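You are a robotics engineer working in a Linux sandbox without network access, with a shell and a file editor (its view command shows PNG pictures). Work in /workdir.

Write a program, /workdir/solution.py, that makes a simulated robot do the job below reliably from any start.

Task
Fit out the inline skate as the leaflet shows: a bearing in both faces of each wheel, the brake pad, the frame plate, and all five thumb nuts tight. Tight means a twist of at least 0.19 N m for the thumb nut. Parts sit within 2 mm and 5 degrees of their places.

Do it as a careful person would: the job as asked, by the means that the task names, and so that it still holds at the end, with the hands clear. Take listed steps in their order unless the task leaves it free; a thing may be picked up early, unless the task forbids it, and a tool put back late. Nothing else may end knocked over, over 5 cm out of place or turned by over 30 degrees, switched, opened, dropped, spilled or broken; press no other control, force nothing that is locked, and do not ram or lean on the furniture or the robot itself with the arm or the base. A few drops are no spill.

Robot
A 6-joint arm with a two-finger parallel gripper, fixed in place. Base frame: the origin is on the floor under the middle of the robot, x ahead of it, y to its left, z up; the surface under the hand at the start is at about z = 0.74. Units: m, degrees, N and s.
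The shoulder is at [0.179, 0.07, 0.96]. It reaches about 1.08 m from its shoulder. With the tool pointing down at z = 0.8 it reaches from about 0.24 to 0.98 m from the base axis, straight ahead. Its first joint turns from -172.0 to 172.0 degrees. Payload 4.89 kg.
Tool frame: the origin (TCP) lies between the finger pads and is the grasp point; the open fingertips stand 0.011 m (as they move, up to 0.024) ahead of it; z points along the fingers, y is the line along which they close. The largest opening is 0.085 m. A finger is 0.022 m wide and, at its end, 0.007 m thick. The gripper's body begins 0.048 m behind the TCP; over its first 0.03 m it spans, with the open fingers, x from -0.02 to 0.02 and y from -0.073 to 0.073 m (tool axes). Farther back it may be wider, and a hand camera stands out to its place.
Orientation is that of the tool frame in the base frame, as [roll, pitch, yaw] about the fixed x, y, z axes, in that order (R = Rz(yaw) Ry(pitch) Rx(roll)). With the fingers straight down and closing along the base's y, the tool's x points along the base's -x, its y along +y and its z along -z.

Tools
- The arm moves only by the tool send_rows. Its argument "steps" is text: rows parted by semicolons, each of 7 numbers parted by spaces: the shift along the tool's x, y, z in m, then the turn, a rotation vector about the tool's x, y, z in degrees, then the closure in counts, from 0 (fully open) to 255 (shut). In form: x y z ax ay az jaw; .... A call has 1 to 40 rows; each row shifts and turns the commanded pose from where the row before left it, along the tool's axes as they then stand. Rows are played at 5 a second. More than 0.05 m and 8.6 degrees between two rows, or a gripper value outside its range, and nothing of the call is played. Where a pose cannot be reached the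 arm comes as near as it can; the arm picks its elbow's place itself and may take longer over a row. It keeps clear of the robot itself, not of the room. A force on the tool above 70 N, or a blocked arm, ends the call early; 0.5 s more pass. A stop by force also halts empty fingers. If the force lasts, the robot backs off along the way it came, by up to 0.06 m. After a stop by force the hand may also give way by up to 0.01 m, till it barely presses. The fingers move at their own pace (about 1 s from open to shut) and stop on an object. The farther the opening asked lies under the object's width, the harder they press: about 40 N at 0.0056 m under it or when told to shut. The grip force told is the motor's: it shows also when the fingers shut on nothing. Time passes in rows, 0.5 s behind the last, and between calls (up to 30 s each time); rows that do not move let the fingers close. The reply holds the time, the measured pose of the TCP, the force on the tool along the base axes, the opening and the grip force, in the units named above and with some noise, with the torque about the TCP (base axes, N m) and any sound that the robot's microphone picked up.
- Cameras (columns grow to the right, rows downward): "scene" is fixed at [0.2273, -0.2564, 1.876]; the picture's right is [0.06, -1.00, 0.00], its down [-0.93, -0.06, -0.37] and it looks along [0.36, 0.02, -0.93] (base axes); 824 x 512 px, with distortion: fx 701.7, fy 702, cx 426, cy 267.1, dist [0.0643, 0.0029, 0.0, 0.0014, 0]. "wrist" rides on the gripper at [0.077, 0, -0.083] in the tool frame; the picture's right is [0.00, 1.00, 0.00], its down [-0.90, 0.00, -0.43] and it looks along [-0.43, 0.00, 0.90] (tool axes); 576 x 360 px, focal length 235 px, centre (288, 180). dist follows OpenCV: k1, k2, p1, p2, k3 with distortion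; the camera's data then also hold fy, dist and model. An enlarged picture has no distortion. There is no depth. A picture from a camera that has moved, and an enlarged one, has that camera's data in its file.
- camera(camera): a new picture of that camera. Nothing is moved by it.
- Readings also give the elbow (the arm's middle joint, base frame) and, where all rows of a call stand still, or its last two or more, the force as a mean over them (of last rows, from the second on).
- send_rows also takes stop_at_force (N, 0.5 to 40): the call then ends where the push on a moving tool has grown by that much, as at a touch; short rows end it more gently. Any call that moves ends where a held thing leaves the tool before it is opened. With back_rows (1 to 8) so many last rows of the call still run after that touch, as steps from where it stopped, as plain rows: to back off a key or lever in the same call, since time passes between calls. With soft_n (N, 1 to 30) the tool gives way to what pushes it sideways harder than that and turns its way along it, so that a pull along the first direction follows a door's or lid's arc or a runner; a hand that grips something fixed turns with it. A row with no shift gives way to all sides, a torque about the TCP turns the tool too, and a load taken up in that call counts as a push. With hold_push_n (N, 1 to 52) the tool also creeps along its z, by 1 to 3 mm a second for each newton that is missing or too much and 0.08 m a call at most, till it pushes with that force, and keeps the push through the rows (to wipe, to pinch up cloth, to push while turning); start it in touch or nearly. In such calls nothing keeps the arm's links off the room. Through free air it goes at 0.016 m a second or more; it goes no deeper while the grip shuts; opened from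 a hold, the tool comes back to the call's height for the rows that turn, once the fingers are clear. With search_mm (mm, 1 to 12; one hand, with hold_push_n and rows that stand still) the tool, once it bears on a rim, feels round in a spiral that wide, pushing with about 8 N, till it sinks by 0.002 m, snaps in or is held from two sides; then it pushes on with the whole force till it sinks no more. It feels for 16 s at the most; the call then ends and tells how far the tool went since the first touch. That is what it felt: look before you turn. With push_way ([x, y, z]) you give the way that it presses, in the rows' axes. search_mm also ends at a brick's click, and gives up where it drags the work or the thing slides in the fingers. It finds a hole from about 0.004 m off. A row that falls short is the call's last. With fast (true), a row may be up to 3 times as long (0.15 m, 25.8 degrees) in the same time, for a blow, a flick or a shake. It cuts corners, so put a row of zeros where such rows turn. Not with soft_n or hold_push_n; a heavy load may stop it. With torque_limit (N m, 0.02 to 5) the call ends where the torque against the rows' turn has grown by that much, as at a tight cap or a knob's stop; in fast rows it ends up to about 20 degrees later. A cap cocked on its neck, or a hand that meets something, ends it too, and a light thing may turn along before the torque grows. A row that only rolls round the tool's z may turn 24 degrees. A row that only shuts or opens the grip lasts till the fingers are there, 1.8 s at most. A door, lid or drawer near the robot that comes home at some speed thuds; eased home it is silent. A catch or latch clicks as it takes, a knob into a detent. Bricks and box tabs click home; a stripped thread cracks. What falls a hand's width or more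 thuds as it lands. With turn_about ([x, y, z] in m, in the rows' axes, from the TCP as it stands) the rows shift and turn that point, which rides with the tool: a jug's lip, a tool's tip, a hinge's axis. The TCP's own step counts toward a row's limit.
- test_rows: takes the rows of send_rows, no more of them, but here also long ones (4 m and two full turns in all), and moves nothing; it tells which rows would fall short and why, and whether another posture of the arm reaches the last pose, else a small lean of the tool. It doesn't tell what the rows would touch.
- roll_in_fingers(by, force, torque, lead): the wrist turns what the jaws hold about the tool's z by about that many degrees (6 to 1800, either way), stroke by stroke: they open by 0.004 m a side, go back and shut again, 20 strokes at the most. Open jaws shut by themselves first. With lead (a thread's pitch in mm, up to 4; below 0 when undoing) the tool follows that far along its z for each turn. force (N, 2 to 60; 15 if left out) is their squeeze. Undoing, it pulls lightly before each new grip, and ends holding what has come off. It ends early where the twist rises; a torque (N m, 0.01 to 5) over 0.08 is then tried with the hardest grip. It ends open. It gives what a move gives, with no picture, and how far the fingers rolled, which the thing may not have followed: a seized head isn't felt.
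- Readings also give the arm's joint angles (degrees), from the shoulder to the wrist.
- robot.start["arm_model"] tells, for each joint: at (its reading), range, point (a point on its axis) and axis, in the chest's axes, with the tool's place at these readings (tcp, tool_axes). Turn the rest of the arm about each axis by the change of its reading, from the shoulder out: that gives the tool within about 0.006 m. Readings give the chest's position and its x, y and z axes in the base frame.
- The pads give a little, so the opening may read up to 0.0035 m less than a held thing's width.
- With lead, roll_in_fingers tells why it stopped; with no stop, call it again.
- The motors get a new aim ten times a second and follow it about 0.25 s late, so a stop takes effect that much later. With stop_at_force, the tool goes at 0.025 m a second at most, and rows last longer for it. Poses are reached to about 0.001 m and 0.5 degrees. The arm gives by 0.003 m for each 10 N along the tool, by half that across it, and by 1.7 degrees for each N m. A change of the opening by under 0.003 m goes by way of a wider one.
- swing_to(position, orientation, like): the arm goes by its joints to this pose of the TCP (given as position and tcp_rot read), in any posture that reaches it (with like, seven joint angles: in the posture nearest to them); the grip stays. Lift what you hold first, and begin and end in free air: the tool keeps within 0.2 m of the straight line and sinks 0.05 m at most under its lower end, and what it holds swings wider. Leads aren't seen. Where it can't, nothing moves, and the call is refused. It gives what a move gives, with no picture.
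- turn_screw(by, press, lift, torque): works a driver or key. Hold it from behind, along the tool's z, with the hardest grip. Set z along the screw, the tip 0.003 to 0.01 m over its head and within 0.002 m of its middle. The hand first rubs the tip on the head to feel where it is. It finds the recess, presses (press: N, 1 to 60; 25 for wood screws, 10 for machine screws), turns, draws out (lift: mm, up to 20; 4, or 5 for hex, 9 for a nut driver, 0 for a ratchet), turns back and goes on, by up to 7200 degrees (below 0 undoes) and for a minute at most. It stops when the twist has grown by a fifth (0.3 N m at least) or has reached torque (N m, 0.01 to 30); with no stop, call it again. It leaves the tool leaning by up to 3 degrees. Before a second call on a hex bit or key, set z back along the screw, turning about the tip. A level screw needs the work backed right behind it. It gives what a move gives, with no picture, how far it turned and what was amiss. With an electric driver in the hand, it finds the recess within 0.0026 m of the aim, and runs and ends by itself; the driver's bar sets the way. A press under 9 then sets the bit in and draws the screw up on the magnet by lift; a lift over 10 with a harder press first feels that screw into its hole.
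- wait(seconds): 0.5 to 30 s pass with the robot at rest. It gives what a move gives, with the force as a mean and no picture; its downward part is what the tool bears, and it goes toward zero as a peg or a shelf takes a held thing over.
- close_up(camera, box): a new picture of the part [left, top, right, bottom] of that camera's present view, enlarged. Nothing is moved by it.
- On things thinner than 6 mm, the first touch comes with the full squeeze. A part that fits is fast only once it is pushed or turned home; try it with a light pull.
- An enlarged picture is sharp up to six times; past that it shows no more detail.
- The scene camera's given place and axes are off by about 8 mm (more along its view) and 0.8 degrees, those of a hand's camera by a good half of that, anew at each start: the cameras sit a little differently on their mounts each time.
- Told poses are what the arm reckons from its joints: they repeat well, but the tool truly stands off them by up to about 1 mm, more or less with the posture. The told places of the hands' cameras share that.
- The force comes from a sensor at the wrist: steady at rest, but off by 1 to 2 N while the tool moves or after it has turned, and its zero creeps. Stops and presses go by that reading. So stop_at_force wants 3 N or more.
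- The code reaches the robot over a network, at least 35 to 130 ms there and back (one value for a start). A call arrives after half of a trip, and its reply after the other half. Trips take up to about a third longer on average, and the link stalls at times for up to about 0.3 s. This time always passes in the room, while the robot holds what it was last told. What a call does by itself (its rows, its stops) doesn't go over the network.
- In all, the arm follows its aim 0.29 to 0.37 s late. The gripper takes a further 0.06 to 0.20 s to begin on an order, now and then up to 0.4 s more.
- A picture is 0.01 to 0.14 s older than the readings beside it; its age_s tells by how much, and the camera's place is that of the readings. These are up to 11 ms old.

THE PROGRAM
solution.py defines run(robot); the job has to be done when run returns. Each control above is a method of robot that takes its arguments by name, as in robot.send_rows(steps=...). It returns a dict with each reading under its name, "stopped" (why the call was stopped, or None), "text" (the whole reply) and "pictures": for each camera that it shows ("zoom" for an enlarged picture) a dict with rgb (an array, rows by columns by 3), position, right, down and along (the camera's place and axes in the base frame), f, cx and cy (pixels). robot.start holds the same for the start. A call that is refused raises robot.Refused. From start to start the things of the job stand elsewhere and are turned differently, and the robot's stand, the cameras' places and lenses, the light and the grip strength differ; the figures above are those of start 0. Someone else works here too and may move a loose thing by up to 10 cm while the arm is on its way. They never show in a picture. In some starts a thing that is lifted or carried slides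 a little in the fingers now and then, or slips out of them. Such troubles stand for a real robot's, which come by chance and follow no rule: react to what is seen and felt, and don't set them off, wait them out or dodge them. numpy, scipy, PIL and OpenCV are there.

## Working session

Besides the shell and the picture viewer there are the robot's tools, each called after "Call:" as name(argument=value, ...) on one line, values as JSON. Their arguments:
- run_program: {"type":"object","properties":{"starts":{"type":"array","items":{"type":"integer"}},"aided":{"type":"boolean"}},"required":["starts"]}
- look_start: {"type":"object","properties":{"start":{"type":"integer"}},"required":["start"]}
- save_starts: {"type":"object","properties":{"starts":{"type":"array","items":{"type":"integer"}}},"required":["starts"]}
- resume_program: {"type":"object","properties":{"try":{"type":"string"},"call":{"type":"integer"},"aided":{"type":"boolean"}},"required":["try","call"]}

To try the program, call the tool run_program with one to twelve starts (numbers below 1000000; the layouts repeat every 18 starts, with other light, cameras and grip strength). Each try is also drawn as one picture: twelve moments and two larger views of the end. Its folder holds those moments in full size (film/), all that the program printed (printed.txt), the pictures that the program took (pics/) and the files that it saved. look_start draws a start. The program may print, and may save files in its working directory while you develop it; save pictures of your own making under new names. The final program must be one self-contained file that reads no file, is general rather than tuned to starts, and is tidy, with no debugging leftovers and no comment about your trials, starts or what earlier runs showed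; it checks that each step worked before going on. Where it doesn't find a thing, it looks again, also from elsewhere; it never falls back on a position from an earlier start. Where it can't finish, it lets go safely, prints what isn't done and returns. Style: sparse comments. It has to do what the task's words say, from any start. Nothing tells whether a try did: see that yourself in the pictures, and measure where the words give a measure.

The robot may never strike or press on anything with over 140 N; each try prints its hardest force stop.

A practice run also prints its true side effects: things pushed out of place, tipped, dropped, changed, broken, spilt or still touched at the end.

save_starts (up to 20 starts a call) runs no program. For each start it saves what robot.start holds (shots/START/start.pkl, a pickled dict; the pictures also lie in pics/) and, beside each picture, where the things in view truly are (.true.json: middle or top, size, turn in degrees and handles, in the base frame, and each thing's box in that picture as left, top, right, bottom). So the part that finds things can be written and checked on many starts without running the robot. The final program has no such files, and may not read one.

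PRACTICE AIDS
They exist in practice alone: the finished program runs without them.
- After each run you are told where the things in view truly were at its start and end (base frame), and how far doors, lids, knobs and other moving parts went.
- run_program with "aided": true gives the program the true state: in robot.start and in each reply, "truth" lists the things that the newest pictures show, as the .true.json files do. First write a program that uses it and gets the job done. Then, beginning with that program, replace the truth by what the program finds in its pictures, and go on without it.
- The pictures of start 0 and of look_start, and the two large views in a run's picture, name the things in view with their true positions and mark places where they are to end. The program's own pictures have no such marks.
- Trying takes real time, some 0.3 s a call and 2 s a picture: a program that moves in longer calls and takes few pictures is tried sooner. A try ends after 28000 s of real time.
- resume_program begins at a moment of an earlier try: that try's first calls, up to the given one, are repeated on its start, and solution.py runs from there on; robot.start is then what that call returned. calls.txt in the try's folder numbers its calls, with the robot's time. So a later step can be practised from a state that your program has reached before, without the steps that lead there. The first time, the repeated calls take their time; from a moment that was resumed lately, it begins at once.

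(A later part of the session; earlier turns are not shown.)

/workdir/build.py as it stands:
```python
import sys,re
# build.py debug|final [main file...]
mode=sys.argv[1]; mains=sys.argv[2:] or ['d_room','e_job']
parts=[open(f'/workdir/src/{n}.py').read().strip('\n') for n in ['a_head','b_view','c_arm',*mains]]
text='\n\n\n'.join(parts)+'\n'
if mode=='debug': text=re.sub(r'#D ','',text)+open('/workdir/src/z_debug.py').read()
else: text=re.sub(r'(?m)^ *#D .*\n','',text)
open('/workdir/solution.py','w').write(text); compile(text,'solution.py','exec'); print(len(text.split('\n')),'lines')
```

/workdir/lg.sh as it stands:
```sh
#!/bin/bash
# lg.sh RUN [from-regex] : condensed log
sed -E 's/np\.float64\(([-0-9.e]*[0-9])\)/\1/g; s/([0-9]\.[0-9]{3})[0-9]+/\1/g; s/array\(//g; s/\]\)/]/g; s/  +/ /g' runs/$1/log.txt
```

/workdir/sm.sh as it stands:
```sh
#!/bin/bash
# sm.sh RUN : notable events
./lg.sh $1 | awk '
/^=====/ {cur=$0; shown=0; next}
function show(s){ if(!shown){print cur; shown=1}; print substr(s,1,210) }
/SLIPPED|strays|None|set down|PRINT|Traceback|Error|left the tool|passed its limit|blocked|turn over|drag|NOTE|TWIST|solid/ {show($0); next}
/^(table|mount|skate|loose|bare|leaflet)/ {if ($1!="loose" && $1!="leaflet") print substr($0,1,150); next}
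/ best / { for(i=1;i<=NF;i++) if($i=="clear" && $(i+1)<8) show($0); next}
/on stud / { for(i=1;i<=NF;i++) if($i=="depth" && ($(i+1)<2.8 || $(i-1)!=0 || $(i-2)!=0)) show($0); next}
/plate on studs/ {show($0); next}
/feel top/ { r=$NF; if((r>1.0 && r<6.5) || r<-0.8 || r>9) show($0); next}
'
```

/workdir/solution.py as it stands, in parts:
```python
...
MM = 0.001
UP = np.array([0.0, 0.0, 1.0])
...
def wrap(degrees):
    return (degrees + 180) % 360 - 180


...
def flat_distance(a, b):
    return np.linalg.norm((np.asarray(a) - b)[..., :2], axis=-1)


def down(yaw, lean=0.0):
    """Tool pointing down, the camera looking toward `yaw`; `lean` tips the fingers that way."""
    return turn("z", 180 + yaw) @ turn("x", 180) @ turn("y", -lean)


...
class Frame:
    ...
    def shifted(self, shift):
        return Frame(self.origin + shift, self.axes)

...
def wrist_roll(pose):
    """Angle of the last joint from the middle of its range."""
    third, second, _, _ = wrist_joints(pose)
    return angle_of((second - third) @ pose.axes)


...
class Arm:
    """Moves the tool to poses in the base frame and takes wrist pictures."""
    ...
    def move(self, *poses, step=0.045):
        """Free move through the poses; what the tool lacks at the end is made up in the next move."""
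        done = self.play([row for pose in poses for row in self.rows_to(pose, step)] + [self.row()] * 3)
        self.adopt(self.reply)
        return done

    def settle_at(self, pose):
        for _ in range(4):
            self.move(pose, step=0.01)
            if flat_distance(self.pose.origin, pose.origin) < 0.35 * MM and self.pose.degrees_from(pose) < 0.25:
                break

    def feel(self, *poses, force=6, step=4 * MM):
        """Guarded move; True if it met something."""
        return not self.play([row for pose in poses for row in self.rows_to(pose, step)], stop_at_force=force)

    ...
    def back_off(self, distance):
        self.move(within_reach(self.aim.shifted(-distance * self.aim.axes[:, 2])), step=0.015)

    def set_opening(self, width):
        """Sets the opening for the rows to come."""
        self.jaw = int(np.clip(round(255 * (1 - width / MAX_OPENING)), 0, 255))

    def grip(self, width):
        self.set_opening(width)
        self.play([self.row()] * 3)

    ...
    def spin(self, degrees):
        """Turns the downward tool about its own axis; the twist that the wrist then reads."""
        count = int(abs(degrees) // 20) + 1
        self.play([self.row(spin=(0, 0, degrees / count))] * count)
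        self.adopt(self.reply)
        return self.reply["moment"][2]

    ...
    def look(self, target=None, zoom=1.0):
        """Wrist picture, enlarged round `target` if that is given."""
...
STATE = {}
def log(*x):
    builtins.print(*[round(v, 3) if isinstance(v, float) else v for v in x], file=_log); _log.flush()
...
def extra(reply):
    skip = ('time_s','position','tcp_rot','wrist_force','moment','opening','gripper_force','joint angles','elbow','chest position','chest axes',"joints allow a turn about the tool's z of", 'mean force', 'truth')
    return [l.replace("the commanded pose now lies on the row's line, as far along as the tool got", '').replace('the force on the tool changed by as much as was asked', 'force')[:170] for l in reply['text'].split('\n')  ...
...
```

```bash
cd /workdir; for s in 23 24 26; do echo "#### $s"; ./lg.sh 029_start$s | grep -E "TWIST|===== t|roll/|feel top \[(-121|-59|2.5|64|121)" | awk '/===== thumb nut 1/{f=1} f' | sed -E 's/w[0-9]+ roll[^ ]* 0 roll//; s/lag.*op/op/; s/the twist at the wrist //' | cut -c1-290; done
```

```text
#### 23
===== thumb nut 1 443 835.7
 feel top [-121.5 0. 0. ] rise 7.9
 473 954.0  [ 649.5 -136.4 849.2] yaw -179 op 0.037 0.0 ['fingers rolled: 1080.0', 'strokes: 7']
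 474 1020.3  [ 649.9 -136.5 848.5] yaw -179 op 0.037 0.0 ['fingers rolled: 900.0', 'strokes: 6']
 475 1047.0  [ 649.9 -136.8 848.4] yaw -118 opped: rose to the torque asked for']
TWIST [0.28 0.26 0.31] idle 0.02 loaded 0.290 bore 0.295
 feel top [-121.5 0. 0. ] rise 0.3
===== thumb nut 2 493 1071.8
 feel top [-59.5 0. 0. ] rise 7.8
 520 1186.5  [ 649.4 -198.3 849.2] yaw -180 op 0.037 0.1 ['fingers rolled: 1080.0', 'strokes: 7']
 521 1250.9  [ 650.2 -198.6 847.4] yaw -180 op 0.037 0.0 ['fingers rolled: 900.0', 'strokes: 6']
 522 1276.8  [ 650.2 -198.6 846.9] yaw -110 opped: rose to the torque asked for']
TWIST [0.27 0.51] idle 0.01 loaded 0.430 bore 0.440
 feel top [-59.5 0. 0. ] rise 0.3
===== thumb nut 3 539 1300.8
 feel top [2.5 0. 0. ] rise 7.7
 569 1422.3  [ 650.1 -260.6 848.4] yaw 170 op 0.037 0.0 ['fingers rolled: 1090.0', 'strokes: 7']
 570 1488.6  [ 650.2 -260.3 847. ] yaw 171 op 0.037 0.0 ['fingers rolled: 900.0', 'strokes: 6']
 571 1514.8  [ 650. -260.4 846.8] yaw -117 opped: rose to the torque asked for']
TWIST [0.28 0.34] idle -0.01 loaded 0.290 bore 0.300
 feel top [2.5 0. 0. ] rise 0.5
===== thumb nut 4 588 1538.5
 feel top [64.5 0. 0. ] rise 7.9
 629 1680.4  [ 650.6 -322.5 849. ] yaw 171 op 0.037 0.1 ['fingers rolled: 1090.0', 'strokes: 7']
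 630 1745.6  [ 649.9 -322.5 847.2] yaw 171 op 0.036 0.0 ['fingers rolled: 900.0', 'strokes: 6']
 631 1772.0  [ 650. -322.9 846.8] yaw -116 opped: rose to the torque asked for']
TWIST [0.28 0.29] idle -0.01 loaded 0.270 bore 0.270
 feel top [64.5 0. 0. ] rise 0.2
===== thumb nut 5 648 1796.0
 feel top [121.5 8. 0. ] rise 7.1
 702 1958.5  [ 657.9 -379.6 848.2] yaw 170 op 0.036 0.1 ['fingers rolled: 1090.0', 'strokes: 7']
 703 2023.8  [ 658. -379.5 846.7] yaw 170 op 0.037 0.0 ['fingers rolled: 900.0', 'strokes: 6']
 704 2060.8  [ 658.3 -379.1 846.4] yaw -5 opped: rose to the torque asked for']
TWIST [0.16 0.18 0.23 0.24 0.28 0.32] idle -0.01 loaded 0.155 bore 0.160
 feel top [121.5 8. 0. ] rise -0.7
 733 2111.7  [ 658.8 -379.4 843.2] yaw -1 opped: rose to the torque asked for']
TWIST [0.18 0.12 0.18 0.27 0.29] idle -0.01 loaded 0.135 bore 0.150
 feel top [121.5 8. 0. ] rise -0.6
TWIST [0.23 0.18 0.14 0.17 0.28 0.32] idle 0.01 loaded 0.165 bore 0.180
 feel top [121.5 8. 0. ] rise -0.5
 789 2201.8  [ 658.2 -379.6 842.7] yaw -0 opped: rose to the torque asked for']
TWIST [0.24 0.23 0.2 0.15 0.2 0.28 0.33] idle 0.01 loaded 0.175 bore 0.180
 feel top [121.5 8. 0. ] rise -0.6
TWIST [0.33] idle -0.01 loaded 0.170 bore 0.190
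 feel top [121.5 8. 0. ] rise -0.5
#### 24
===== thumb nut 1 376 704.0
 feel top [-121.5 0. 0. ] rise 8.0
 406 816.5  [ 539.1 -167.9 848.7] yaw 175 op 0.038 0.1 ['fingers rolled: 1040.0', 'strokes: 7']
 407 879.2  [ 539.6 -167.8 846.5] yaw 175 op 0.038 0.1 ['fingers rolled: 900.0', 'strokes: 6']
 408 913.6  [ 538.9 -167.7 845.9] yaw -38 opped: rose to the torque asked for']
TWIST [0.1 0.06 0.03 0.13 0.2 0.28 0.22 0.21 0.18 0.15 0.14 0.11 0.09 0.04 0.04 0.12 0.19 0.26] idle -0.02 loaded 0.230 bore 0.240
 feel top [-121.5 0. 0. ] rise 0.3
===== thumb nut 2 441 949.7
 feel top [-59.5 0. 0. ] rise 7.8
 470 1062.0  [ 495.6 -212.1 848.3] yaw 166 op 0.038 0.0 ['fingers rolled: 1050.0', 'strokes: 7']
 471 1125.1  [ 495.5 -212.4 846.4] yaw 166 op 0.038 0.1 ['fingers rolled: 900.0', 'strokes: 6']
 472 1159.9  [ 495.5 -212.3 846.3] yaw -48 opped: rose to the torque asked for']
TWIST [0.12 0.07 0.09 0.04 0.12 0.21 0.26 0.23 0.22 0.2 0.16 0.15 0.12 0.1 0.07 0.03 0.1 0.18 0.27] idle -0.01 loaded 0.150 bore 0.135
 feel top [-59.5 0. 0. ] rise 0.3
 512 1217.4  [ 495.6 -212.4 844. ] yaw -49 opped: rose to the torque asked for']
TWIST [0.14 0.1 0.08 0.06 0.05 0.14 0.2 0.29] idle 0.00 loaded 0.245 bore 0.235
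 feel top [-59.5 0. 0. ] rise 0.3
===== thumb nut 3 535 1245.0
 feel top [2.5 0. 0. ] rise 7.9
 566 1364.3  [ 452. -255.7 847.8] yaw 155 op 0.038 0.1 ['fingers rolled: 1060.0', 'strokes: 7']
 567 1427.3  [ 451.3 -255.2 845.2] yaw 156 op 0.038 0.0 ['fingers rolled: 900.0', 'strokes: 6']
 568 1461.5  [ 451.3 -255.2 844.9] yaw -40 opped: rose to the torque asked for']
TWIST [0.26 0.24 0.19 0.18 0.14 0.11 0.11 0.06 0.04 0.05 0.14 0.21 0.28 0.22 0.19 0.16 0.15 0.09 0.09 0.06 0.06 0.04 0.12 0.21 0.26] idle -0.02 loaded 0.210 bore 0.225
 feel top [2.5 0. 0. ] rise 0.4
===== thumb nut 4 608 1504.4
 feel top [64.5 0. 0. ] rise 8.1
 638 1617.9  [ 407.2 -299.2 848.6] yaw 155 op 0.038 0.0 ['fingers rolled: 1060.0', 'strokes: 7']
 639 1680.9  [ 407.8 -299.4 846.1] yaw 156 op 0.038 0.0 ['fingers rolled: 900.0', 'strokes: 6']
 640 1715.4  [ 407.4 -299.1 845.7] yaw -56 opped: rose to the torque asked for']
TWIST [ 0.01 0.1 0.18 0.26 0.21 0.18 0.16 0.15 0.12 0.09 0.07 0.04 -0. 0.09 0.15 0.23] idle 0.01 loaded 0.185 bore 0.180
 feel top [64.5 0. 0. ] rise 0.3
 679 1774.2  [ 407.7 -299.9 843.5] yaw -58 opped: rose to the torque asked for']
TWIST [0.06 0.03 0.15 0.21 0.28 0.28 0.21 0.18 0.17 0.15 0.12 0.09 0.09 0.06 0.07 0.15 0.23 0.29] idle -0.01 loaded 0.260 bore 0.255
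 feel top [64.5 0. 0. ] rise 0.3
===== thumb nut 5 712 1810.9
 feel top [121.5 8. 0. ] rise 6.9
 754 1953.2  [ 373.4 -345.2 848.1] yaw 144 op 0.038 0.0 ['fingers rolled: 1070.0', 'strokes: 7']
 755 2016.0  [ 373.2 -345.4 845.5] yaw 144 op 0.038 0.1 ['fingers rolled: 900.0', 'strokes: 6']
 756 2052.2  [ 373.3 -345.7 845.5] yaw -52 opped: rose to the torque asked for']
TWIST [0.17 0.17 0.17 0.19 0.17 0.14 0.11 0.09 0.06 0.02 0.03 0.14 0.17 0.19 0.2 0.18 0.19 0.16 0.13 0.11 0.06 0.07 0.02 0.05 0.12 0.16 0.23] idle 0.00 loaded 0.120 bore 0.135
 feel top [121.5 8. 0. ] rise -0.6
 803 2117.0  [ 373.1 -345.8 843.4] yaw -62 opped: rose to the torque asked for']
TWIST [ 0.11 0.16 0.21 0.22 0.17 0.1 0.14 0.08 0.07 0.04 0. -0.03 0.02 0.07 0.13 0.15 0.23] idle 0.00 loaded 0.155 bore 0.150
 feel top [121.5 8. 0. ] rise -0.6
TWIST [ 0.01 0.11 0.15 0.24 0.17 0.14 0.1 0.11 0.1 0.04 0.01 -0.03 -0.02 0.01 -0.03 0.14 0.17 0.12 0.11 0.1 0.02 0.04 0.01 -0.01 -0.05 -0.03 0.07 0.14 0.17 0.15 0.1 0.11 0.05 0.04 0.04 0.
 feel top [121.5 8. 0. ] rise -0.8
 903 2244.9  [ 372.9 -345.6 843.5] yaw -68 opped: rose to the torque asked for']
TWIST [ 0.01 -0.02 0.05 0.12 0.18 0.16 0.23 0.18 0.17 0.16 0.14 0.12 0.09 0.03 0.08 0.16 0.21 0.22 0.21 0.2 0.18 0.17 0.13 0.09 0.11 0.05 0.02 0.12 0.18 0.25] idle -0.01 loaded 0.195 bore 0.190
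 feel top [121.5 8. 0. ] rise -0.6
TWIST [0.07 0.05 0.03 0.12 0.18 0.24 0.2 0.19 0.15 0.14 0.14 0.12 0.07 0.07 0.01 0.1 0.16 0.2 0.26] idle 0.01 loaded 0.165 bore 0.145
 feel top [121.5 8. 0. ] rise -0.6
#### 26
===== thumb nut 1 404 773.2
 feel top [-121.5 0. 0. ] rise 7.8
 431 885.8  [600.3 -36.7 848.2] yaw -170 op 0.037 0.0 ['fingers rolled: 1070.0', 'strokes: 7']
 432 950.9  [600. -36.7 845.3] yaw -170 op 0.037 0.0 ['fingers rolled: 900.0', 'strokes: 6']
 433 985.4  [599.7 -36.7 844.5] yaw 4 opped: rose to the torque asked for']
TWIST [0.28 0.26 0.28 0.27 0.21 0.17 0.14 0.08 0.11 0.2 0.31] idle 0.04 loaded 0.270 bore 0.300
 feel top [-121.5 0. 0. ] rise 0.1
===== thumb nut 2 459 1016.4
 feel top [-59.5 0. 0. ] rise 7.7
 489 1136.4  [600. -98.6 848.1] yaw -180 op 0.038 0.1 ['fingers rolled: 1080.0', 'strokes: 7']
 490 1200.9  [600. -98.7 845.6] yaw -179 op 0.037 0.2 ['fingers rolled: 900.0', 'strokes: 6']
 491 1235.7  [600.1 -98.7 845.4] yaw -3 opped: rose to the torque asked for']
TWIST [0.27 0.12 0.28 0.31] idle 0.00 loaded 0.265 bore 0.270
 feel top [-59.5 0. 0. ] rise 0.3
===== thumb nut 3 510 1259.5
 feel top [2.5 0. 0. ] rise 7.8
 540 1379.8  [ 599.3 -160.8 846.8] yaw -180 op 0.037 0.1 ['fingers rolled: 1080.0', 'strokes: 7']
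 541 1444.1  [ 600.2 -160.8 843.5] yaw -180 op 0.037 0.2 ['fingers rolled: 900.0', 'strokes: 6']
 542 1469.8  [ 600.3 -160.4 843.1] yaw -112 opped: rose to the torque asked for']
TWIST [0.43] idle 0.01 loaded 0.380 bore 0.360
 feel top [2.5 0. 0. ] rise 0.1
===== thumb nut 4 558 1492.5
 feel top [64.5 0. 0. ] rise 7.6
 585 1608.5  [ 600.3 -222.8 846.9] yaw 170 op 0.038 0.0 ['fingers rolled: 1090.0', 'strokes: 7']
 586 1673.7  [ 599.8 -222.8 845. ] yaw 170 op 0.038 0.1 ['fingers rolled: 900.0', 'strokes: 6']
 587 1700.2  [ 600. -222.6 844.8] yaw -123 opped: rose to the torque asked for']
TWIST [0.05 0.15 0.2 0.23 0.26 0.26 0.26 0.27 0.4 ] idle 0.01 loaded 0.360 bore 0.380
 feel top [64.5 0. 0. ] rise 0.2
===== thumb nut 5 611 1731.5
 feel top [121.5 8. 0. ] rise 6.9
 641 1852.5  [ 607.3 -279.5 847.1] yaw 170 op 0.038 0.2 ['fingers rolled: 1090.0', 'strokes: 7']
 642 1916.1  [ 608.4 -279.6 845.4] yaw 171 op 0.038 0.0 ['fingers rolled: 900.0', 'strokes: 6']
 643 1952.2  [ 607.9 -279.6 845. ] yaw -22 opped: rose to the torque asked for']
TWIST [0.24 0.24 0.25 0.24 0.24 0.19 0.15 0.13 0.11 0.12 0.15 0.26 0.36] idle -0.02 loaded 0.130 bore 0.165
 feel top [121.5 8. 0. ] rise -1.0
 676 2005.4  [ 608.6 -279.8 842.5] yaw -1 opped: rose to the torque asked for']
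TWIST [0.3] idle -0.02 loaded 0.160 bore 0.140
 feel top [121.5 8. 0. ] rise -0.7
TWIST [0.29] idle -0.01 loaded 0.125 bore 0.130
 feel top [121.5 8. 0. ] rise -0.7
 723 2083.4  [ 608. -279.9 842.5] yaw -2 opped: rose to the torque asked for']
TWIST [0.28 0.33] idle 0.02 loaded 0.190 bore 0.210
 feel top [121.5 8. 0. ] rise -0.7
===== try thumb nut 1 740 2106.2
TWIST [0.36] idle 0.04 loaded 0.345 bore 0.340
 feel top [-121.5 0. 0. ] rise 0.3
===== try thumb nut 2 763 2142.6
TWIST [0.38] idle 0.01 loaded 0.305 bore 0.305
 feel top [-59.5 0. 0. ] rise 0.3
===== try thumb nut 3 785 2174.2
TWIST [0.41] idle 0.01 loaded 0.240 bore 0.270
 feel top [2.5 0. 0. ] rise 0.1
===== try thumb nut 4 808 2206.9
TWIST [0.28] idle 0.03 loaded 0.255 bore 0.280
 feel top [64.5 0. 0. ] rise 0.1
===== try thumb nut 5 831 2239.6
TWIST [0.24 0.29] idle -0.01 loaded 0.195 bore 0.210
 feel top [121.5 8. 0. ] rise -0.9
 861 2294.9  [ 608.8 -279.9 842.4] yaw -4 opped: rose to the torque asked for']
TWIST [0.21 0.26 0.33] idle 0.01 loaded 0.205 bore 0.215
 feel top [121.5 8. 0. ] rise -0.8
```

```bash
cd /workdir && for s in 20 23 24 26; do echo "#### $s"; ./sm.sh 029_start$s | grep -v -E "TWIST|===== (try|thumb)"; done
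```

```text
#### 20
bare 2527
table 0.481
mount 44 8 [1.89 1.64 0.25] [-0. -0.06 -0.71] 0.307 0.075
mount 44 8 [1.76 1.71 0.29] [ 0.04 -0.03 -0.78] 0.36 0.064
skate [ 600.43 -107.63 740.48] -90.0 0.289
bare 2517

NOTE upright in hand ([0.51, -0.108, 0.801], -37.0, 1, [0.794, 0.809]
===== drop thumb nut 0.07 -50 53
strays thumb nut [[289.04, -93.44, 14. ]]
NOTE dropped [([ 508., -396., 747.], 180, [0.74, 0.754], ([ 592., -452., 747.], 0, [0.74, 0.754]]
 measure thumb nut None
 solid thumb nut 3 [ 508.22 -395.35 745.81] tilt 7 way 23 margin 0.08 misfit 0.76 ([0.508, -0.396, 0.747], 59.0, 180, [0.74, 0.754]
 best [330] worth 7.2 clear 7.9 stretch 0.329 roll 28
 set down [ 500.43 -397.63 740.48] lean 39 [-0.23 0.89 -1.44]
NOTE put down ([0.499, -0.397, 0.753], 61.0, 90, [0.737, 0.768]
 measure thumb nut None
 solid thumb nut 3 [ 500.7 -396.53 753.08] tilt 90 way -29 margin 0.03 misfit 0.64 ([0.499, -0.397, 0.753], 61.0, 90, [0.737, 0.768]
 set down [ 500.43 -397.63 740.48] lean -51 [-0.09 0.11 -0.45]
NOTE put down ([0.495, -0.395, 0.747], 79.0, 0, [0.74, 0.754]
NOTE upright in hand ([0.511, -0.108, 0.802], 78.0, 0, [0.795, 0.809]
===== drop thumb nut 0.06 39 108
strays thumb nut []
strays thumb nut []
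NOTE dropped [([ 568., -418., 751.], 40, [0.734, 0.767], ([ 592., -452., 747.], 0, [0.74, 0.754]]
NOTE upright in hand ([0.568, -0.412, 0.747], 140.0, 0, [0.74, 0.754]
===== drop thumb nut 0.08 -50 134
strays thumb nut [[303.85, -34.04, 14. ], [376.11, -74.97, 14. ]]
NOTE dropped [([ 568., -412., 747.], 0, [0.74, 0.754], ([ 592., -452., 747.], 0, [0.74, 0.754]]
NOTE upright in hand ([0.511, -0.108, 0.801], 165.0, 1, [0.794, 0.808]
===== drop thumb nut 0.09 39 150
strays thumb nut []
strays thumb nut [[259.44, 0.17, 14. ]]
NOTE dropped [([ 601., -369., 747.], 180, [0.74, 0.754], ([ 592., -452., 747.], 0, [0.74, 0.754]]
 measure thumb nut None
 solid thumb nut 3 [ 601.77 -368. 746.63] tilt 177 way -103 margin -0.33 misfit 0.83 ([0.601, -0.369, 0.747], -118.0, 180, [0.74, 0.754]
 best [-85. -51.] worth 5.4 clear 5.9 stretch 0.720 roll -20
 best [300] worth 4.1 clear 7.0 stretch 0.351 roll -7
 set down [ 510.43 -397.63 740.48] lean 39 [ 0.06 -0.39 -0.33]
NOTE put down ([0.512, -0.397, 0.753], -150.0, 90, [0.736, 0.769]
 measure thumb nut None
 solid thumb nut 3 [ 513.22 -397.44 752.69] tilt 93 way -59 margin -0.01 misfit 0.90 ([0.512, -0.397, 0.753], -150.0, 90, [0.736, 0.769]
 set down [ 510.43 -397.63 740.48] lean -51 [ 0.41 0.21 -1.18]
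NOTE put down ([0.507, -0.391, 0.747], 118.0, 0, [0.74, 0.754]
NOTE upright in hand ([0.51, -0.108, 0.802], 118.0, 1, [0.794, 0.809]
===== drop thumb nut 0.1 20 214
strays thumb nut []
strays thumb nut []
NOTE dropped [([ 592., -445., 747.], 0, [0.74, 0.754]]
 measure thumb nut None
 solid thumb nut 3 [ 526.91 -484.32 745.84] tilt 3 way 14 margin 0.05 misfit 0.64 ([0.592, -0.445, 0.747], -39.0, 0, [0.74, 0.754]
 best [300] worth 6.9 clear 7.2 stretch 0.431 roll -4
 set down [ 540.43 -487.63 740.48] lean 39 [-0.34 -0.25 -0.83]
NOTE put down ([0.592, -0.445, 0.747], -39.0, 0, [0.74, 0.754]
 measure thumb nut None
 solid thumb nut 3 [ 539.93 -487.48 752.22] tilt 93 way -59 margin 0.01 misfit 0.82 ([0.592, -0.445, 0.747], -39.0, 0, [0.74, 0.754]
 best [300] worth 7.9 clear 7.9 stretch 0.439 roll -4
 set down [ 540.43 -487.63 740.48] lean 39 [ 0.03 -0.45 -1.15]
NOTE put down ([0.592, -0.445, 0.747], -39.0, 0, [0.74, 0.754]
NOTE upright in hand ([0.824, -0.01, 0.013], -169.0, 90, [0.0, 0.025]
===== drop thumb nut 0.1 -50 278
strays thumb nut []
strays thumb nut [[542.59, -70.83, 14. ]]
NOTE dropped [([ 592., -445., 747.], 0, [0.74, 0.754]]
strays thumb nut []
NOTE upright in hand ([0.51, -0.108, 0.801], -39.0, 1, [0.794, 0.808]
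===== drop thumb nut 0.12 -50 308
strays thumb nut [[388.51, -62.83, 14. ], [544.64, -72.83, 14. ]]
NOTE dropped [([ 539., -498., 747.], 180, [0.74, 0.754]]
 measure thumb nut None
 solid thumb nut 3 [ 538.78 -496.69 745.92] tilt 174 way -168 margin 0.06 misfit 0.63 ([0.539, -0.498, 0.747], 9.0, 180, [0.74, 0.754]
 set down [ 550.43 -497.63 740.48] lean 39 [-0.28 -0.29 -0.55]
NOTE put down ([0.548, -0.5, 0.753], 60.0, 90, [0.737, 0.768]
 measure thumb nut None
 solid thumb nut 3 [ 549.28 -499.57 752.89] tilt 90 way -29 margin 0.06 misfit 0.65 ([0.548, -0.5, 0.753], 60.0, 90, [0.737, 0.768]
 set down [ 550.43 -497.63 740.48] lean -51 [-0.07 0.32 -0.33]
NOTE put down ([0.545, -0.495, 0.747], 132.0, 0, [0.74, 0.754]
NOTE upright in hand ([0.51, -0.108, 0.802], 133.0, 1, [0.795, 0.809]
 set down [ 510.43 -107.63 740.48] lean 0 [ 0.22 -0.55 -0. ]
#### 23
bare 1894
table 0.272
mount 44 8 [0.13 2.07 0.29] [ 0.44 -0.01 0.48] 0.206 0.008
mount 44 8 [0.14 1.94 0.07] [ 0.4 -0.02 0.47] 0.198 0.088
skate [ 651.3 -258.34 740.27] -89.932 0.152
bare 1907
===== wheel 2 154 292.2
 measure wheel None
 at hover wheel [603.46 197.6 740.27] None
 measure wheel None
strays wheel [[-514.61, -8.03, 22. ]]
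===== wheel 4 209 393.9
 219 419.1 w710 travel/slide_on/fit 41 [ 576.3 -165.2 811.7] yaw 40 lag 182.3 F [0.3, 0.5, -0.4] op 0.0 33.0 ['stopped in row 28: the held thing left the tool; the commanded pose is now the measured one']
SLIPPED
strays wheel [[-226.84, -81.13, 22. ]]
===== upper bearing 1 245 468.6
 on stud upper bearing 1 0 0 depth -0.1 [ 0.08 -0.09 87.59]
===== upper bearing 3 302 570.2
 on stud upper bearing 3 0 0 depth 1.2 [-0.05 0.47 86.3 ]
 set down [ 561.3 -218.34 740.27] lean 0 [0.08 0.35 0.31]
===== brake pad 375 700.9
 set down [ 691.3 -598.34 740.27] lean 21 [ 0.21 -0.08 0. ]
===== plate 412 770.7
 plate on studs 0 0 [-0.13 -0.16 82.52] ([0.659, -0.258, 0.83], -90.0, 25, [0.816, 0.844]
 on stud thumb nut 3 0 0 depth 2.0 [-0.39 0.17 85.49]
 set down [ 691.3 -598.34 740.27] lean 27 [ 0.18 -0.16 -0. ]
 set down [ 691.3 -588.34 740.27] lean 21 [ 0.59 -0.17 -0.3 ]
PRINT Stopped: thumb nut 5 does not run down tight.
PRINT Not done: thumb nut 5, last check of thumb nut 1, last check of thumb nut 2, last check of thumb nut 3, last check of thumb nut 4, last check of thumb nut 5.
#### 24
bare 3146
table 0.698
mount 46 8 [ 1.35 3.16 -2.55] [-0.01 -0.33 0.35] 0.268 0.172
mount 46 8 [ 1.37 3.12 -2.57] [-0.02 -0.34 0.34] 0.296 0.2
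skate [ 453.7 -254.3 740.7] -135.032 0.267
bare 3146
===== brake pad 314 584.6
 on stud brake pad 0 0 depth 1.9 [ 0.25 -0.06 85.6 ]
 on stud brake pad 0 0 depth 1.6 [-0.27 0.41 85.9 ]
 on stud brake pad 0 1 depth 37.3 [-0.54 -0.42 50.2 ]
===== plate 347 643.5
 plate on studs 0 0 [ 0.27 -0.06 83.23] ([0.461, -0.26, 0.831], -135.0, 25, [0.817, 0.844]
 set down [ 563.7 -594.3 740.7] lean 12 [ 0.3 0.08 -0.2 ]
PRINT Stopped: thumb nut 5 does not run down tight.
PRINT Not done: thumb nut 5, last check of thumb nut 1, last check of thumb nut 2, last check of thumb nut 3, last check of thumb nut 4, last check of thumb nut 5.
#### 26
bare 2444
table 0.152
mount 46 8 [ 0.53 -2.48 1.79] [-0.17 -0.35 0.1 ] 0.295 0.115
mount 46 8 [ 0.5 -2.52 1.86] [-0.17 -0.34 0.12] 0.292 0.093
skate [ 600.91 -158.51 740.15] -90.011 0.249
bare 2438
===== brake pad 318 612.1
 set down [ 740.91 -528.51 740.15] lean 6 [ 0.87 -0.19 0.1 ]
 on stud brake pad 0 0 depth 1.7 [ 0.17 -0.15 85.8 ]
 on stud brake pad 0 0 depth 2.4 [ 0.09 -0.41 85.1 ]
===== plate 361 691.4
 plate on studs 0 0 [-0. 0.33 88.63] ([0.61, -0.157, 0.836], -90.0, 25, [0.822, 0.85]
 plate on studs 0 1.2 [ 0.56 1.16 89.92] ([0.611, -0.158, 0.837], -90.0, 25, [0.823, 0.85]
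 plate on studs 0 -1.2 [ 0.3 -1.94 84.48] ([0.608, -0.157, 0.832], -90.0, 25, [0.818, 0.846]
 best [-70.01 0. ] worth -2.7 clear -1.3 stretch 0.615 roll -33
 feel top [121.5 8. 0. ] rise -1.0
 feel top [121.5 8. 0. ] rise -0.9
PRINT The skate is fitted out; the nuts bore 0.34, 0.30, 0.27, 0.28, 0.21 N m.
```

```bash
cd /workdir && cp solution.py sol_029.py && cat > src/x_b.py <<'E'
def run(robot):
    robot.start = dict(robot.start, pictures=robot.camera(camera="wrist")["pictures"]); a = Arm(robot); a.set_opening(0.037)
    global trace
    trace = lambda arm, *x: extra(arm.reply) and log(extra(arm.reply))
    P = np.array([(680.6,-167.5,843.9), (636.7,-211.4,843.9), (593.2,-255,843.9), (549.3,-298.9,843.9), (515,-345.3,843.0)]) * MM
    def state():
        a.look()
        return [(t["name"][:5], t["yaw"]) for t in STATE["truth"] if flat_distance(t["centre"], a.pose.origin) < 0.01]
    for i in (4, 3):
        a.back_off(0.03)
        pose = Frame(P[i], down(-45))
        a.move(pose.shifted(0.04 * UP)); a.settle_at(pose.shifted(0.016 * UP)); a.feel(pose)
        a.spin(wrist_roll(a.pose) - 50)
        log("nut", i + 1, "idle", [a.spin(3) for _ in range(3)], state())
        a.grip(0)
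        for _ in range(16):
            m = [a.spin(2.5)]
            s = state()
            if m[0] > 0.13:
                m += [a.spin(0) for _ in range(4)]
                s += state()
            log("  yaw %.1f" % wrap(a.pose.yaw + 180), m, a.reply["moment"], a.reply["wrist_force"], a.opening, a.reply["gripper_force"], s)
        a.grip(0.037)
        log("  open", [a.spin(0) for _ in range(2)], state())
E
python3 build.py debug d_room e_job x_b
```

```text
1807 lines
```

Call:
resume_program(try="025_start53", call=787, aided=true)

```text
start 53: the program ran to its end; ended at 2242 s after 176 calls; force stops 0; side effects: none; picture: runs/030_start53/film.png
truly, at the start (base frame, m): ball bearing middle [0.785, -0.04, 0.76], turned -136.0 degrees; ball bearing middle [0.744, -0.079, 0.76], turned -136.0 degrees; ball bearing middle [0.824, -0.08, 0.76], turned -136.0 degrees; ball bearing middle [0.783, -0.119, 0.76], turned -136.0 degrees; ball bearing middle [0.863, -0.121, 0.76], turned -136.0 degrees; ball bearing middle [0.822, -0.16, 0.76], turned -136.0 degrees; ball bearing middle [0.902, -0.161, 0.76], turned -136.0 degrees; ball bearing middle [0.861, -0.2, 0.76], turned -136.0 degrees; skate wheel middle [0.617, -0.08, 0.751], turned 136.0 degrees; skate wheel middle [0.862, 0.143, 0.751], turned 41.0 degrees; skate wheel middle [0.959, -0.002, 0.751], turned 175.0 degrees; skate wheel middle [1.111, -0.181, 0.751], turned -178.0 degrees; brake pad middle [0.47, -0.673, 0.751], turned -133.0 degrees; outer frame plate middle [0.517, -0.552, 0.755], turned -55.0 degrees; thumb nut middle [0.382, -0.349, 0.747], turned 6.0 degrees; thumb nut middle [0.513, -0.431, 0.747], turned -34.0 degrees
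truly, at the end (base frame, m): skate wheel middle [0.681, -0.168, 0.798], turned 118.0 degrees; skate wheel middle [0.637, -0.211, 0.798], turned 40.0 degrees; skate wheel middle [0.594, -0.255, 0.798], turned 175.0 degrees; skate wheel middle [0.549, -0.299, 0.798], turned -173.0 degrees; brake pad middle [0.515, -0.345, 0.798], turned -134.0 degrees; outer frame plate middle [0.602, -0.261, 0.813], turned -135.0 degrees; thumb nut middle [0.637, -0.212, 0.823], turned -51.0 degrees; thumb nut middle [0.515, -0.345, 0.822], turned -178.0 degrees; thumb nut middle [0.549, -0.299, 0.823], turned -3.0 degrees; thumb nut middle [0.593, -0.255, 0.823], turned 0.0 degrees; thumb nut middle [0.681, -0.168, 0.823], turned 110.0 degrees; frame rest middle [0.517, -0.552, 0.746], turned -55.0 degrees; bearing board middle [0.823, -0.12, 0.751], turned -136.0 degrees; leaflet middle [0.897, -0.366, 0.873], turned -134.0 degrees
```

```bash
cd /workdir; cut -c1-330 runs/030_start53/log.txt
```

```text
nut 5 idle [-0.05, -0.03, -0.03] [('brake', -134.0), ('thumb', -175.0)]
  yaw -11.4 [0.15, 0.08, 0.1, 0.1, 0.1] [-0.25, 0.06, 0.1] [0.9, 1.9, 0.2] 0.024 24.0 [('brake', -134.0), ('thumb', -175.0), ('brake', -134.0), ('thumb', -175.0)]
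  yaw -13.8 [0.2, 0.09, 0.09, 0.08, 0.08] [-0.3, 0.09, 0.08] [0.9, 2.1, 0.0] 0.024 23.5 [('brake', -134.0), ('thumb', -175.0), ('brake', -134.0), ('thumb', -175.0)]
  yaw -16.3 [0.2, 0.13, 0.11, 0.11, 0.09] [-0.21, 0.08, 0.09] [0.3, 2.0, 0.9] 0.024 23.6 [('brake', -134.0), ('thumb', -176.0), ('brake', -134.0), ('thumb', -176.0)]
  yaw -18.8 [0.17, 0.11, 0.11, 0.09, 0.1] [-0.23, 0.07, 0.1] [0.7, 1.6, -0.3] 0.025 23.8 [('brake', -134.0), ('thumb', -176.0), ('brake', -134.0), ('thumb', -176.0)]
  yaw -21.2 [0.18, 0.13, 0.13, 0.11, 0.12] [-0.2, 0.09, 0.12] [0.7, 1.4, -0.5] 0.025 23.3 [('brake', -134.0), ('thumb', -177.0), ('brake', -134.0), ('thumb', -177.0)]
  yaw -23.7 [0.15, 0.13, 0.11, 0.11, 0.1] [-0.19, 0.09, 0.1] [0.6, 1.3, -0.2] 0.025 23.6 [('brake', -134.0), ('thumb', -177.0), ('brake', -134.0), ('thumb', -177.0)]
  yaw -26.2 [0.12] [-0.13, 0.05, 0.12] [0.4, 1.0, -0.2] 0.025 24.0 [('brake', -134.0), ('thumb', -177.0)]
  yaw -28.8 [0.1] [-0.14, 0.12, 0.1] [0.7, 1.0, -0.4] 0.025 23.2 [('brake', -134.0), ('thumb', -177.0)]
  yaw -31.3 [0.07] [-0.07, 0.06, 0.07] [0.4, 0.6, -0.1] 0.025 23.6 [('brake', -134.0), ('thumb', -177.0)]
  yaw -34.0 [0.05] [-0.09, 0.14, 0.05] [0.7, 0.7, -0.1] 0.025 23.6 [('brake', -134.0), ('thumb', -177.0)]
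  yaw -36.6 [0.02] [-0.01, 0.01, 0.02] [0.0, 0.1, -0.5] 0.024 23.9 [('brake', -134.0), ('thumb', -177.0)]
  yaw -39.2 [0.04] [-0.01, 0.14, 0.04] [0.7, 0.1, -0.1] 0.024 23.9 [('brake', -134.0), ('thumb', -177.0)]
  yaw -41.4 [0.11] [-0.07, 0.08, 0.11] [0.2, 0.1, 0.1] 0.024 23.9 [('brake', -134.0), ('thumb', -177.0)]
  yaw -43.8 [0.18, 0.14, 0.13, 0.11, 0.12] [-0.03, 0.0, 0.12] [0.0, 0.0, -0.5] 0.024 23.2 [('brake', -134.0), ('thumb', -177.0), ('brake', -134.0), ('thumb', -177.0)]
  yaw -46.3 [0.24, 0.21, 0.17, 0.14, 0.14] [-0.03, 0.04, 0.14] [0.2, 0.2, -0.2] 0.024 23.9 [('brake', -134.0), ('thumb', -178.0), ('brake', -134.0), ('thumb', -178.0)]
  yaw -48.8 [0.2, 0.17, 0.13, 0.11, 0.12] [0.08, 0.04, 0.12] [0.0, -0.5, 0.0] 0.025 23.4 [('brake', -134.0), ('thumb', -178.0), ('brake', -134.0), ('thumb', -178.0)]
  open [0.0, 0.0] [('brake', -134.0), ('thumb', -178.0)]
nut 4 idle [-0.01, -0.01, -0.03] [('skate', -173.0), ('thumb', -2.0)]
  yaw -5.6 [0.08] [-0.34, 0.05, 0.08] [0.7, 1.8, -0.1] 0.025 24.3 [('skate', -173.0), ('thumb', -2.0)]
  yaw -8.0 [0.07] [-0.37, 0.0, 0.07] [0.0, 2.6, -0.8] 0.025 23.7 [('skate', -173.0), ('thumb', -2.0)]
  yaw -10.5 [0.06] [-0.38, 0.02, 0.06] [0.3, 2.5, 0.2] 0.025 23.9 [('skate', -173.0), ('thumb', -2.0)]
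  yaw -13.1 [-0.03] [-0.35, 0.0, -0.03] [0.1, 2.5, -0.5] 0.024 23.8 [('skate', -173.0), ('thumb', -2.0)]
  yaw -15.4 [0.08] [-0.38, -0.02, 0.08] [-0.1, 2.4, -0.7] 0.024 23.7 [('skate', -173.0), ('thumb', -2.0)]
  yaw -18.2 [0.19, 0.14, 0.14, 0.09, 0.09] [-0.26, 0.06, 0.09] [0.6, 1.8, -0.1] 0.024 23.9 [('skate', -173.0), ('thumb', -2.0), ('skate', -173.0), ('thumb', -2.0)]
  yaw -20.3 [0.23, 0.2, 0.23, 0.19, 0.17] [-0.28, 0.02, 0.17] [0.2, 1.6, -0.1] 0.024 23.4 [('skate', -173.0), ('thumb', -2.0), ('skate', -173.0), ('thumb', -2.0)]
  yaw -23.0 [0.26, 0.21, 0.21, 0.17, 0.15] [-0.24, -0.02, 0.15] [2.8, -2.3, -0.6] 0.024 23.6 [('skate', -173.0), ('thumb', -3.0), ('skate', -173.0), ('thumb', -3.0)]
  yaw -25.3 [0.22, 0.2, 0.17, 0.15, 0.13] [-0.2, -0.04, 0.13] [-0.9, -1.9, -0.3] 0.025 23.9 [('skate', -173.0), ('thumb', -3.0), ('skate', -173.0), ('thumb', -3.0)]
  yaw -27.9 [0.17, 0.15, 0.13, 0.1, 0.11] [-0.17, 0.0, 0.11] [-0.7, -2.1, -0.9] 0.025 24.2 [('skate', -173.0), ('thumb', -3.0), ('skate', -173.0), ('thumb', -3.0)]
  yaw -30.6 [0.19, 0.16, 0.12, 0.11, 0.1] [-0.2, 0.02, 0.1] [-0.7, -1.6, -0.8] 0.025 23.8 [('skate', -173.0), ('thumb', -3.0), ('skate', -173.0), ('thumb', -3.0)]
  yaw -33.0 [0.15, 0.15, 0.12, 0.11, 0.09] [-0.08, 0.07, 0.09] [-0.5, -2.1, -0.7] 0.025 24.1 [('skate', -173.0), ('thumb', -3.0), ('skate', -173.0), ('thumb', -3.0)]
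  yaw -35.5 [0.1] [-0.14, 0.06, 0.1] [-0.4, -2.5, -0.6] 0.025 24.2 [('skate', -173.0), ('thumb', -3.0)]
  yaw -37.9 [0.11] [-0.09, -0.02, 0.11] [-0.5, 0.1, -0.3] 0.025 23.4 [('skate', -173.0), ('thumb', -3.0)]
  yaw -40.5 [0.07] [-0.14, -0.01, 0.07] [-0.1, 0.7, -0.5] 0.025 23.2 [('skate', -173.0), ('thumb', -3.0)]
  yaw -43.0 [0.05] [-0.07, 0.09, 0.05] [0.5, 0.4, -0.6] 0.024 23.6 [('skate', -173.0), ('thumb', -3.0)]
  open [0.02, 0.01] [('skate', -173.0), ('thumb', -3.0)]
```

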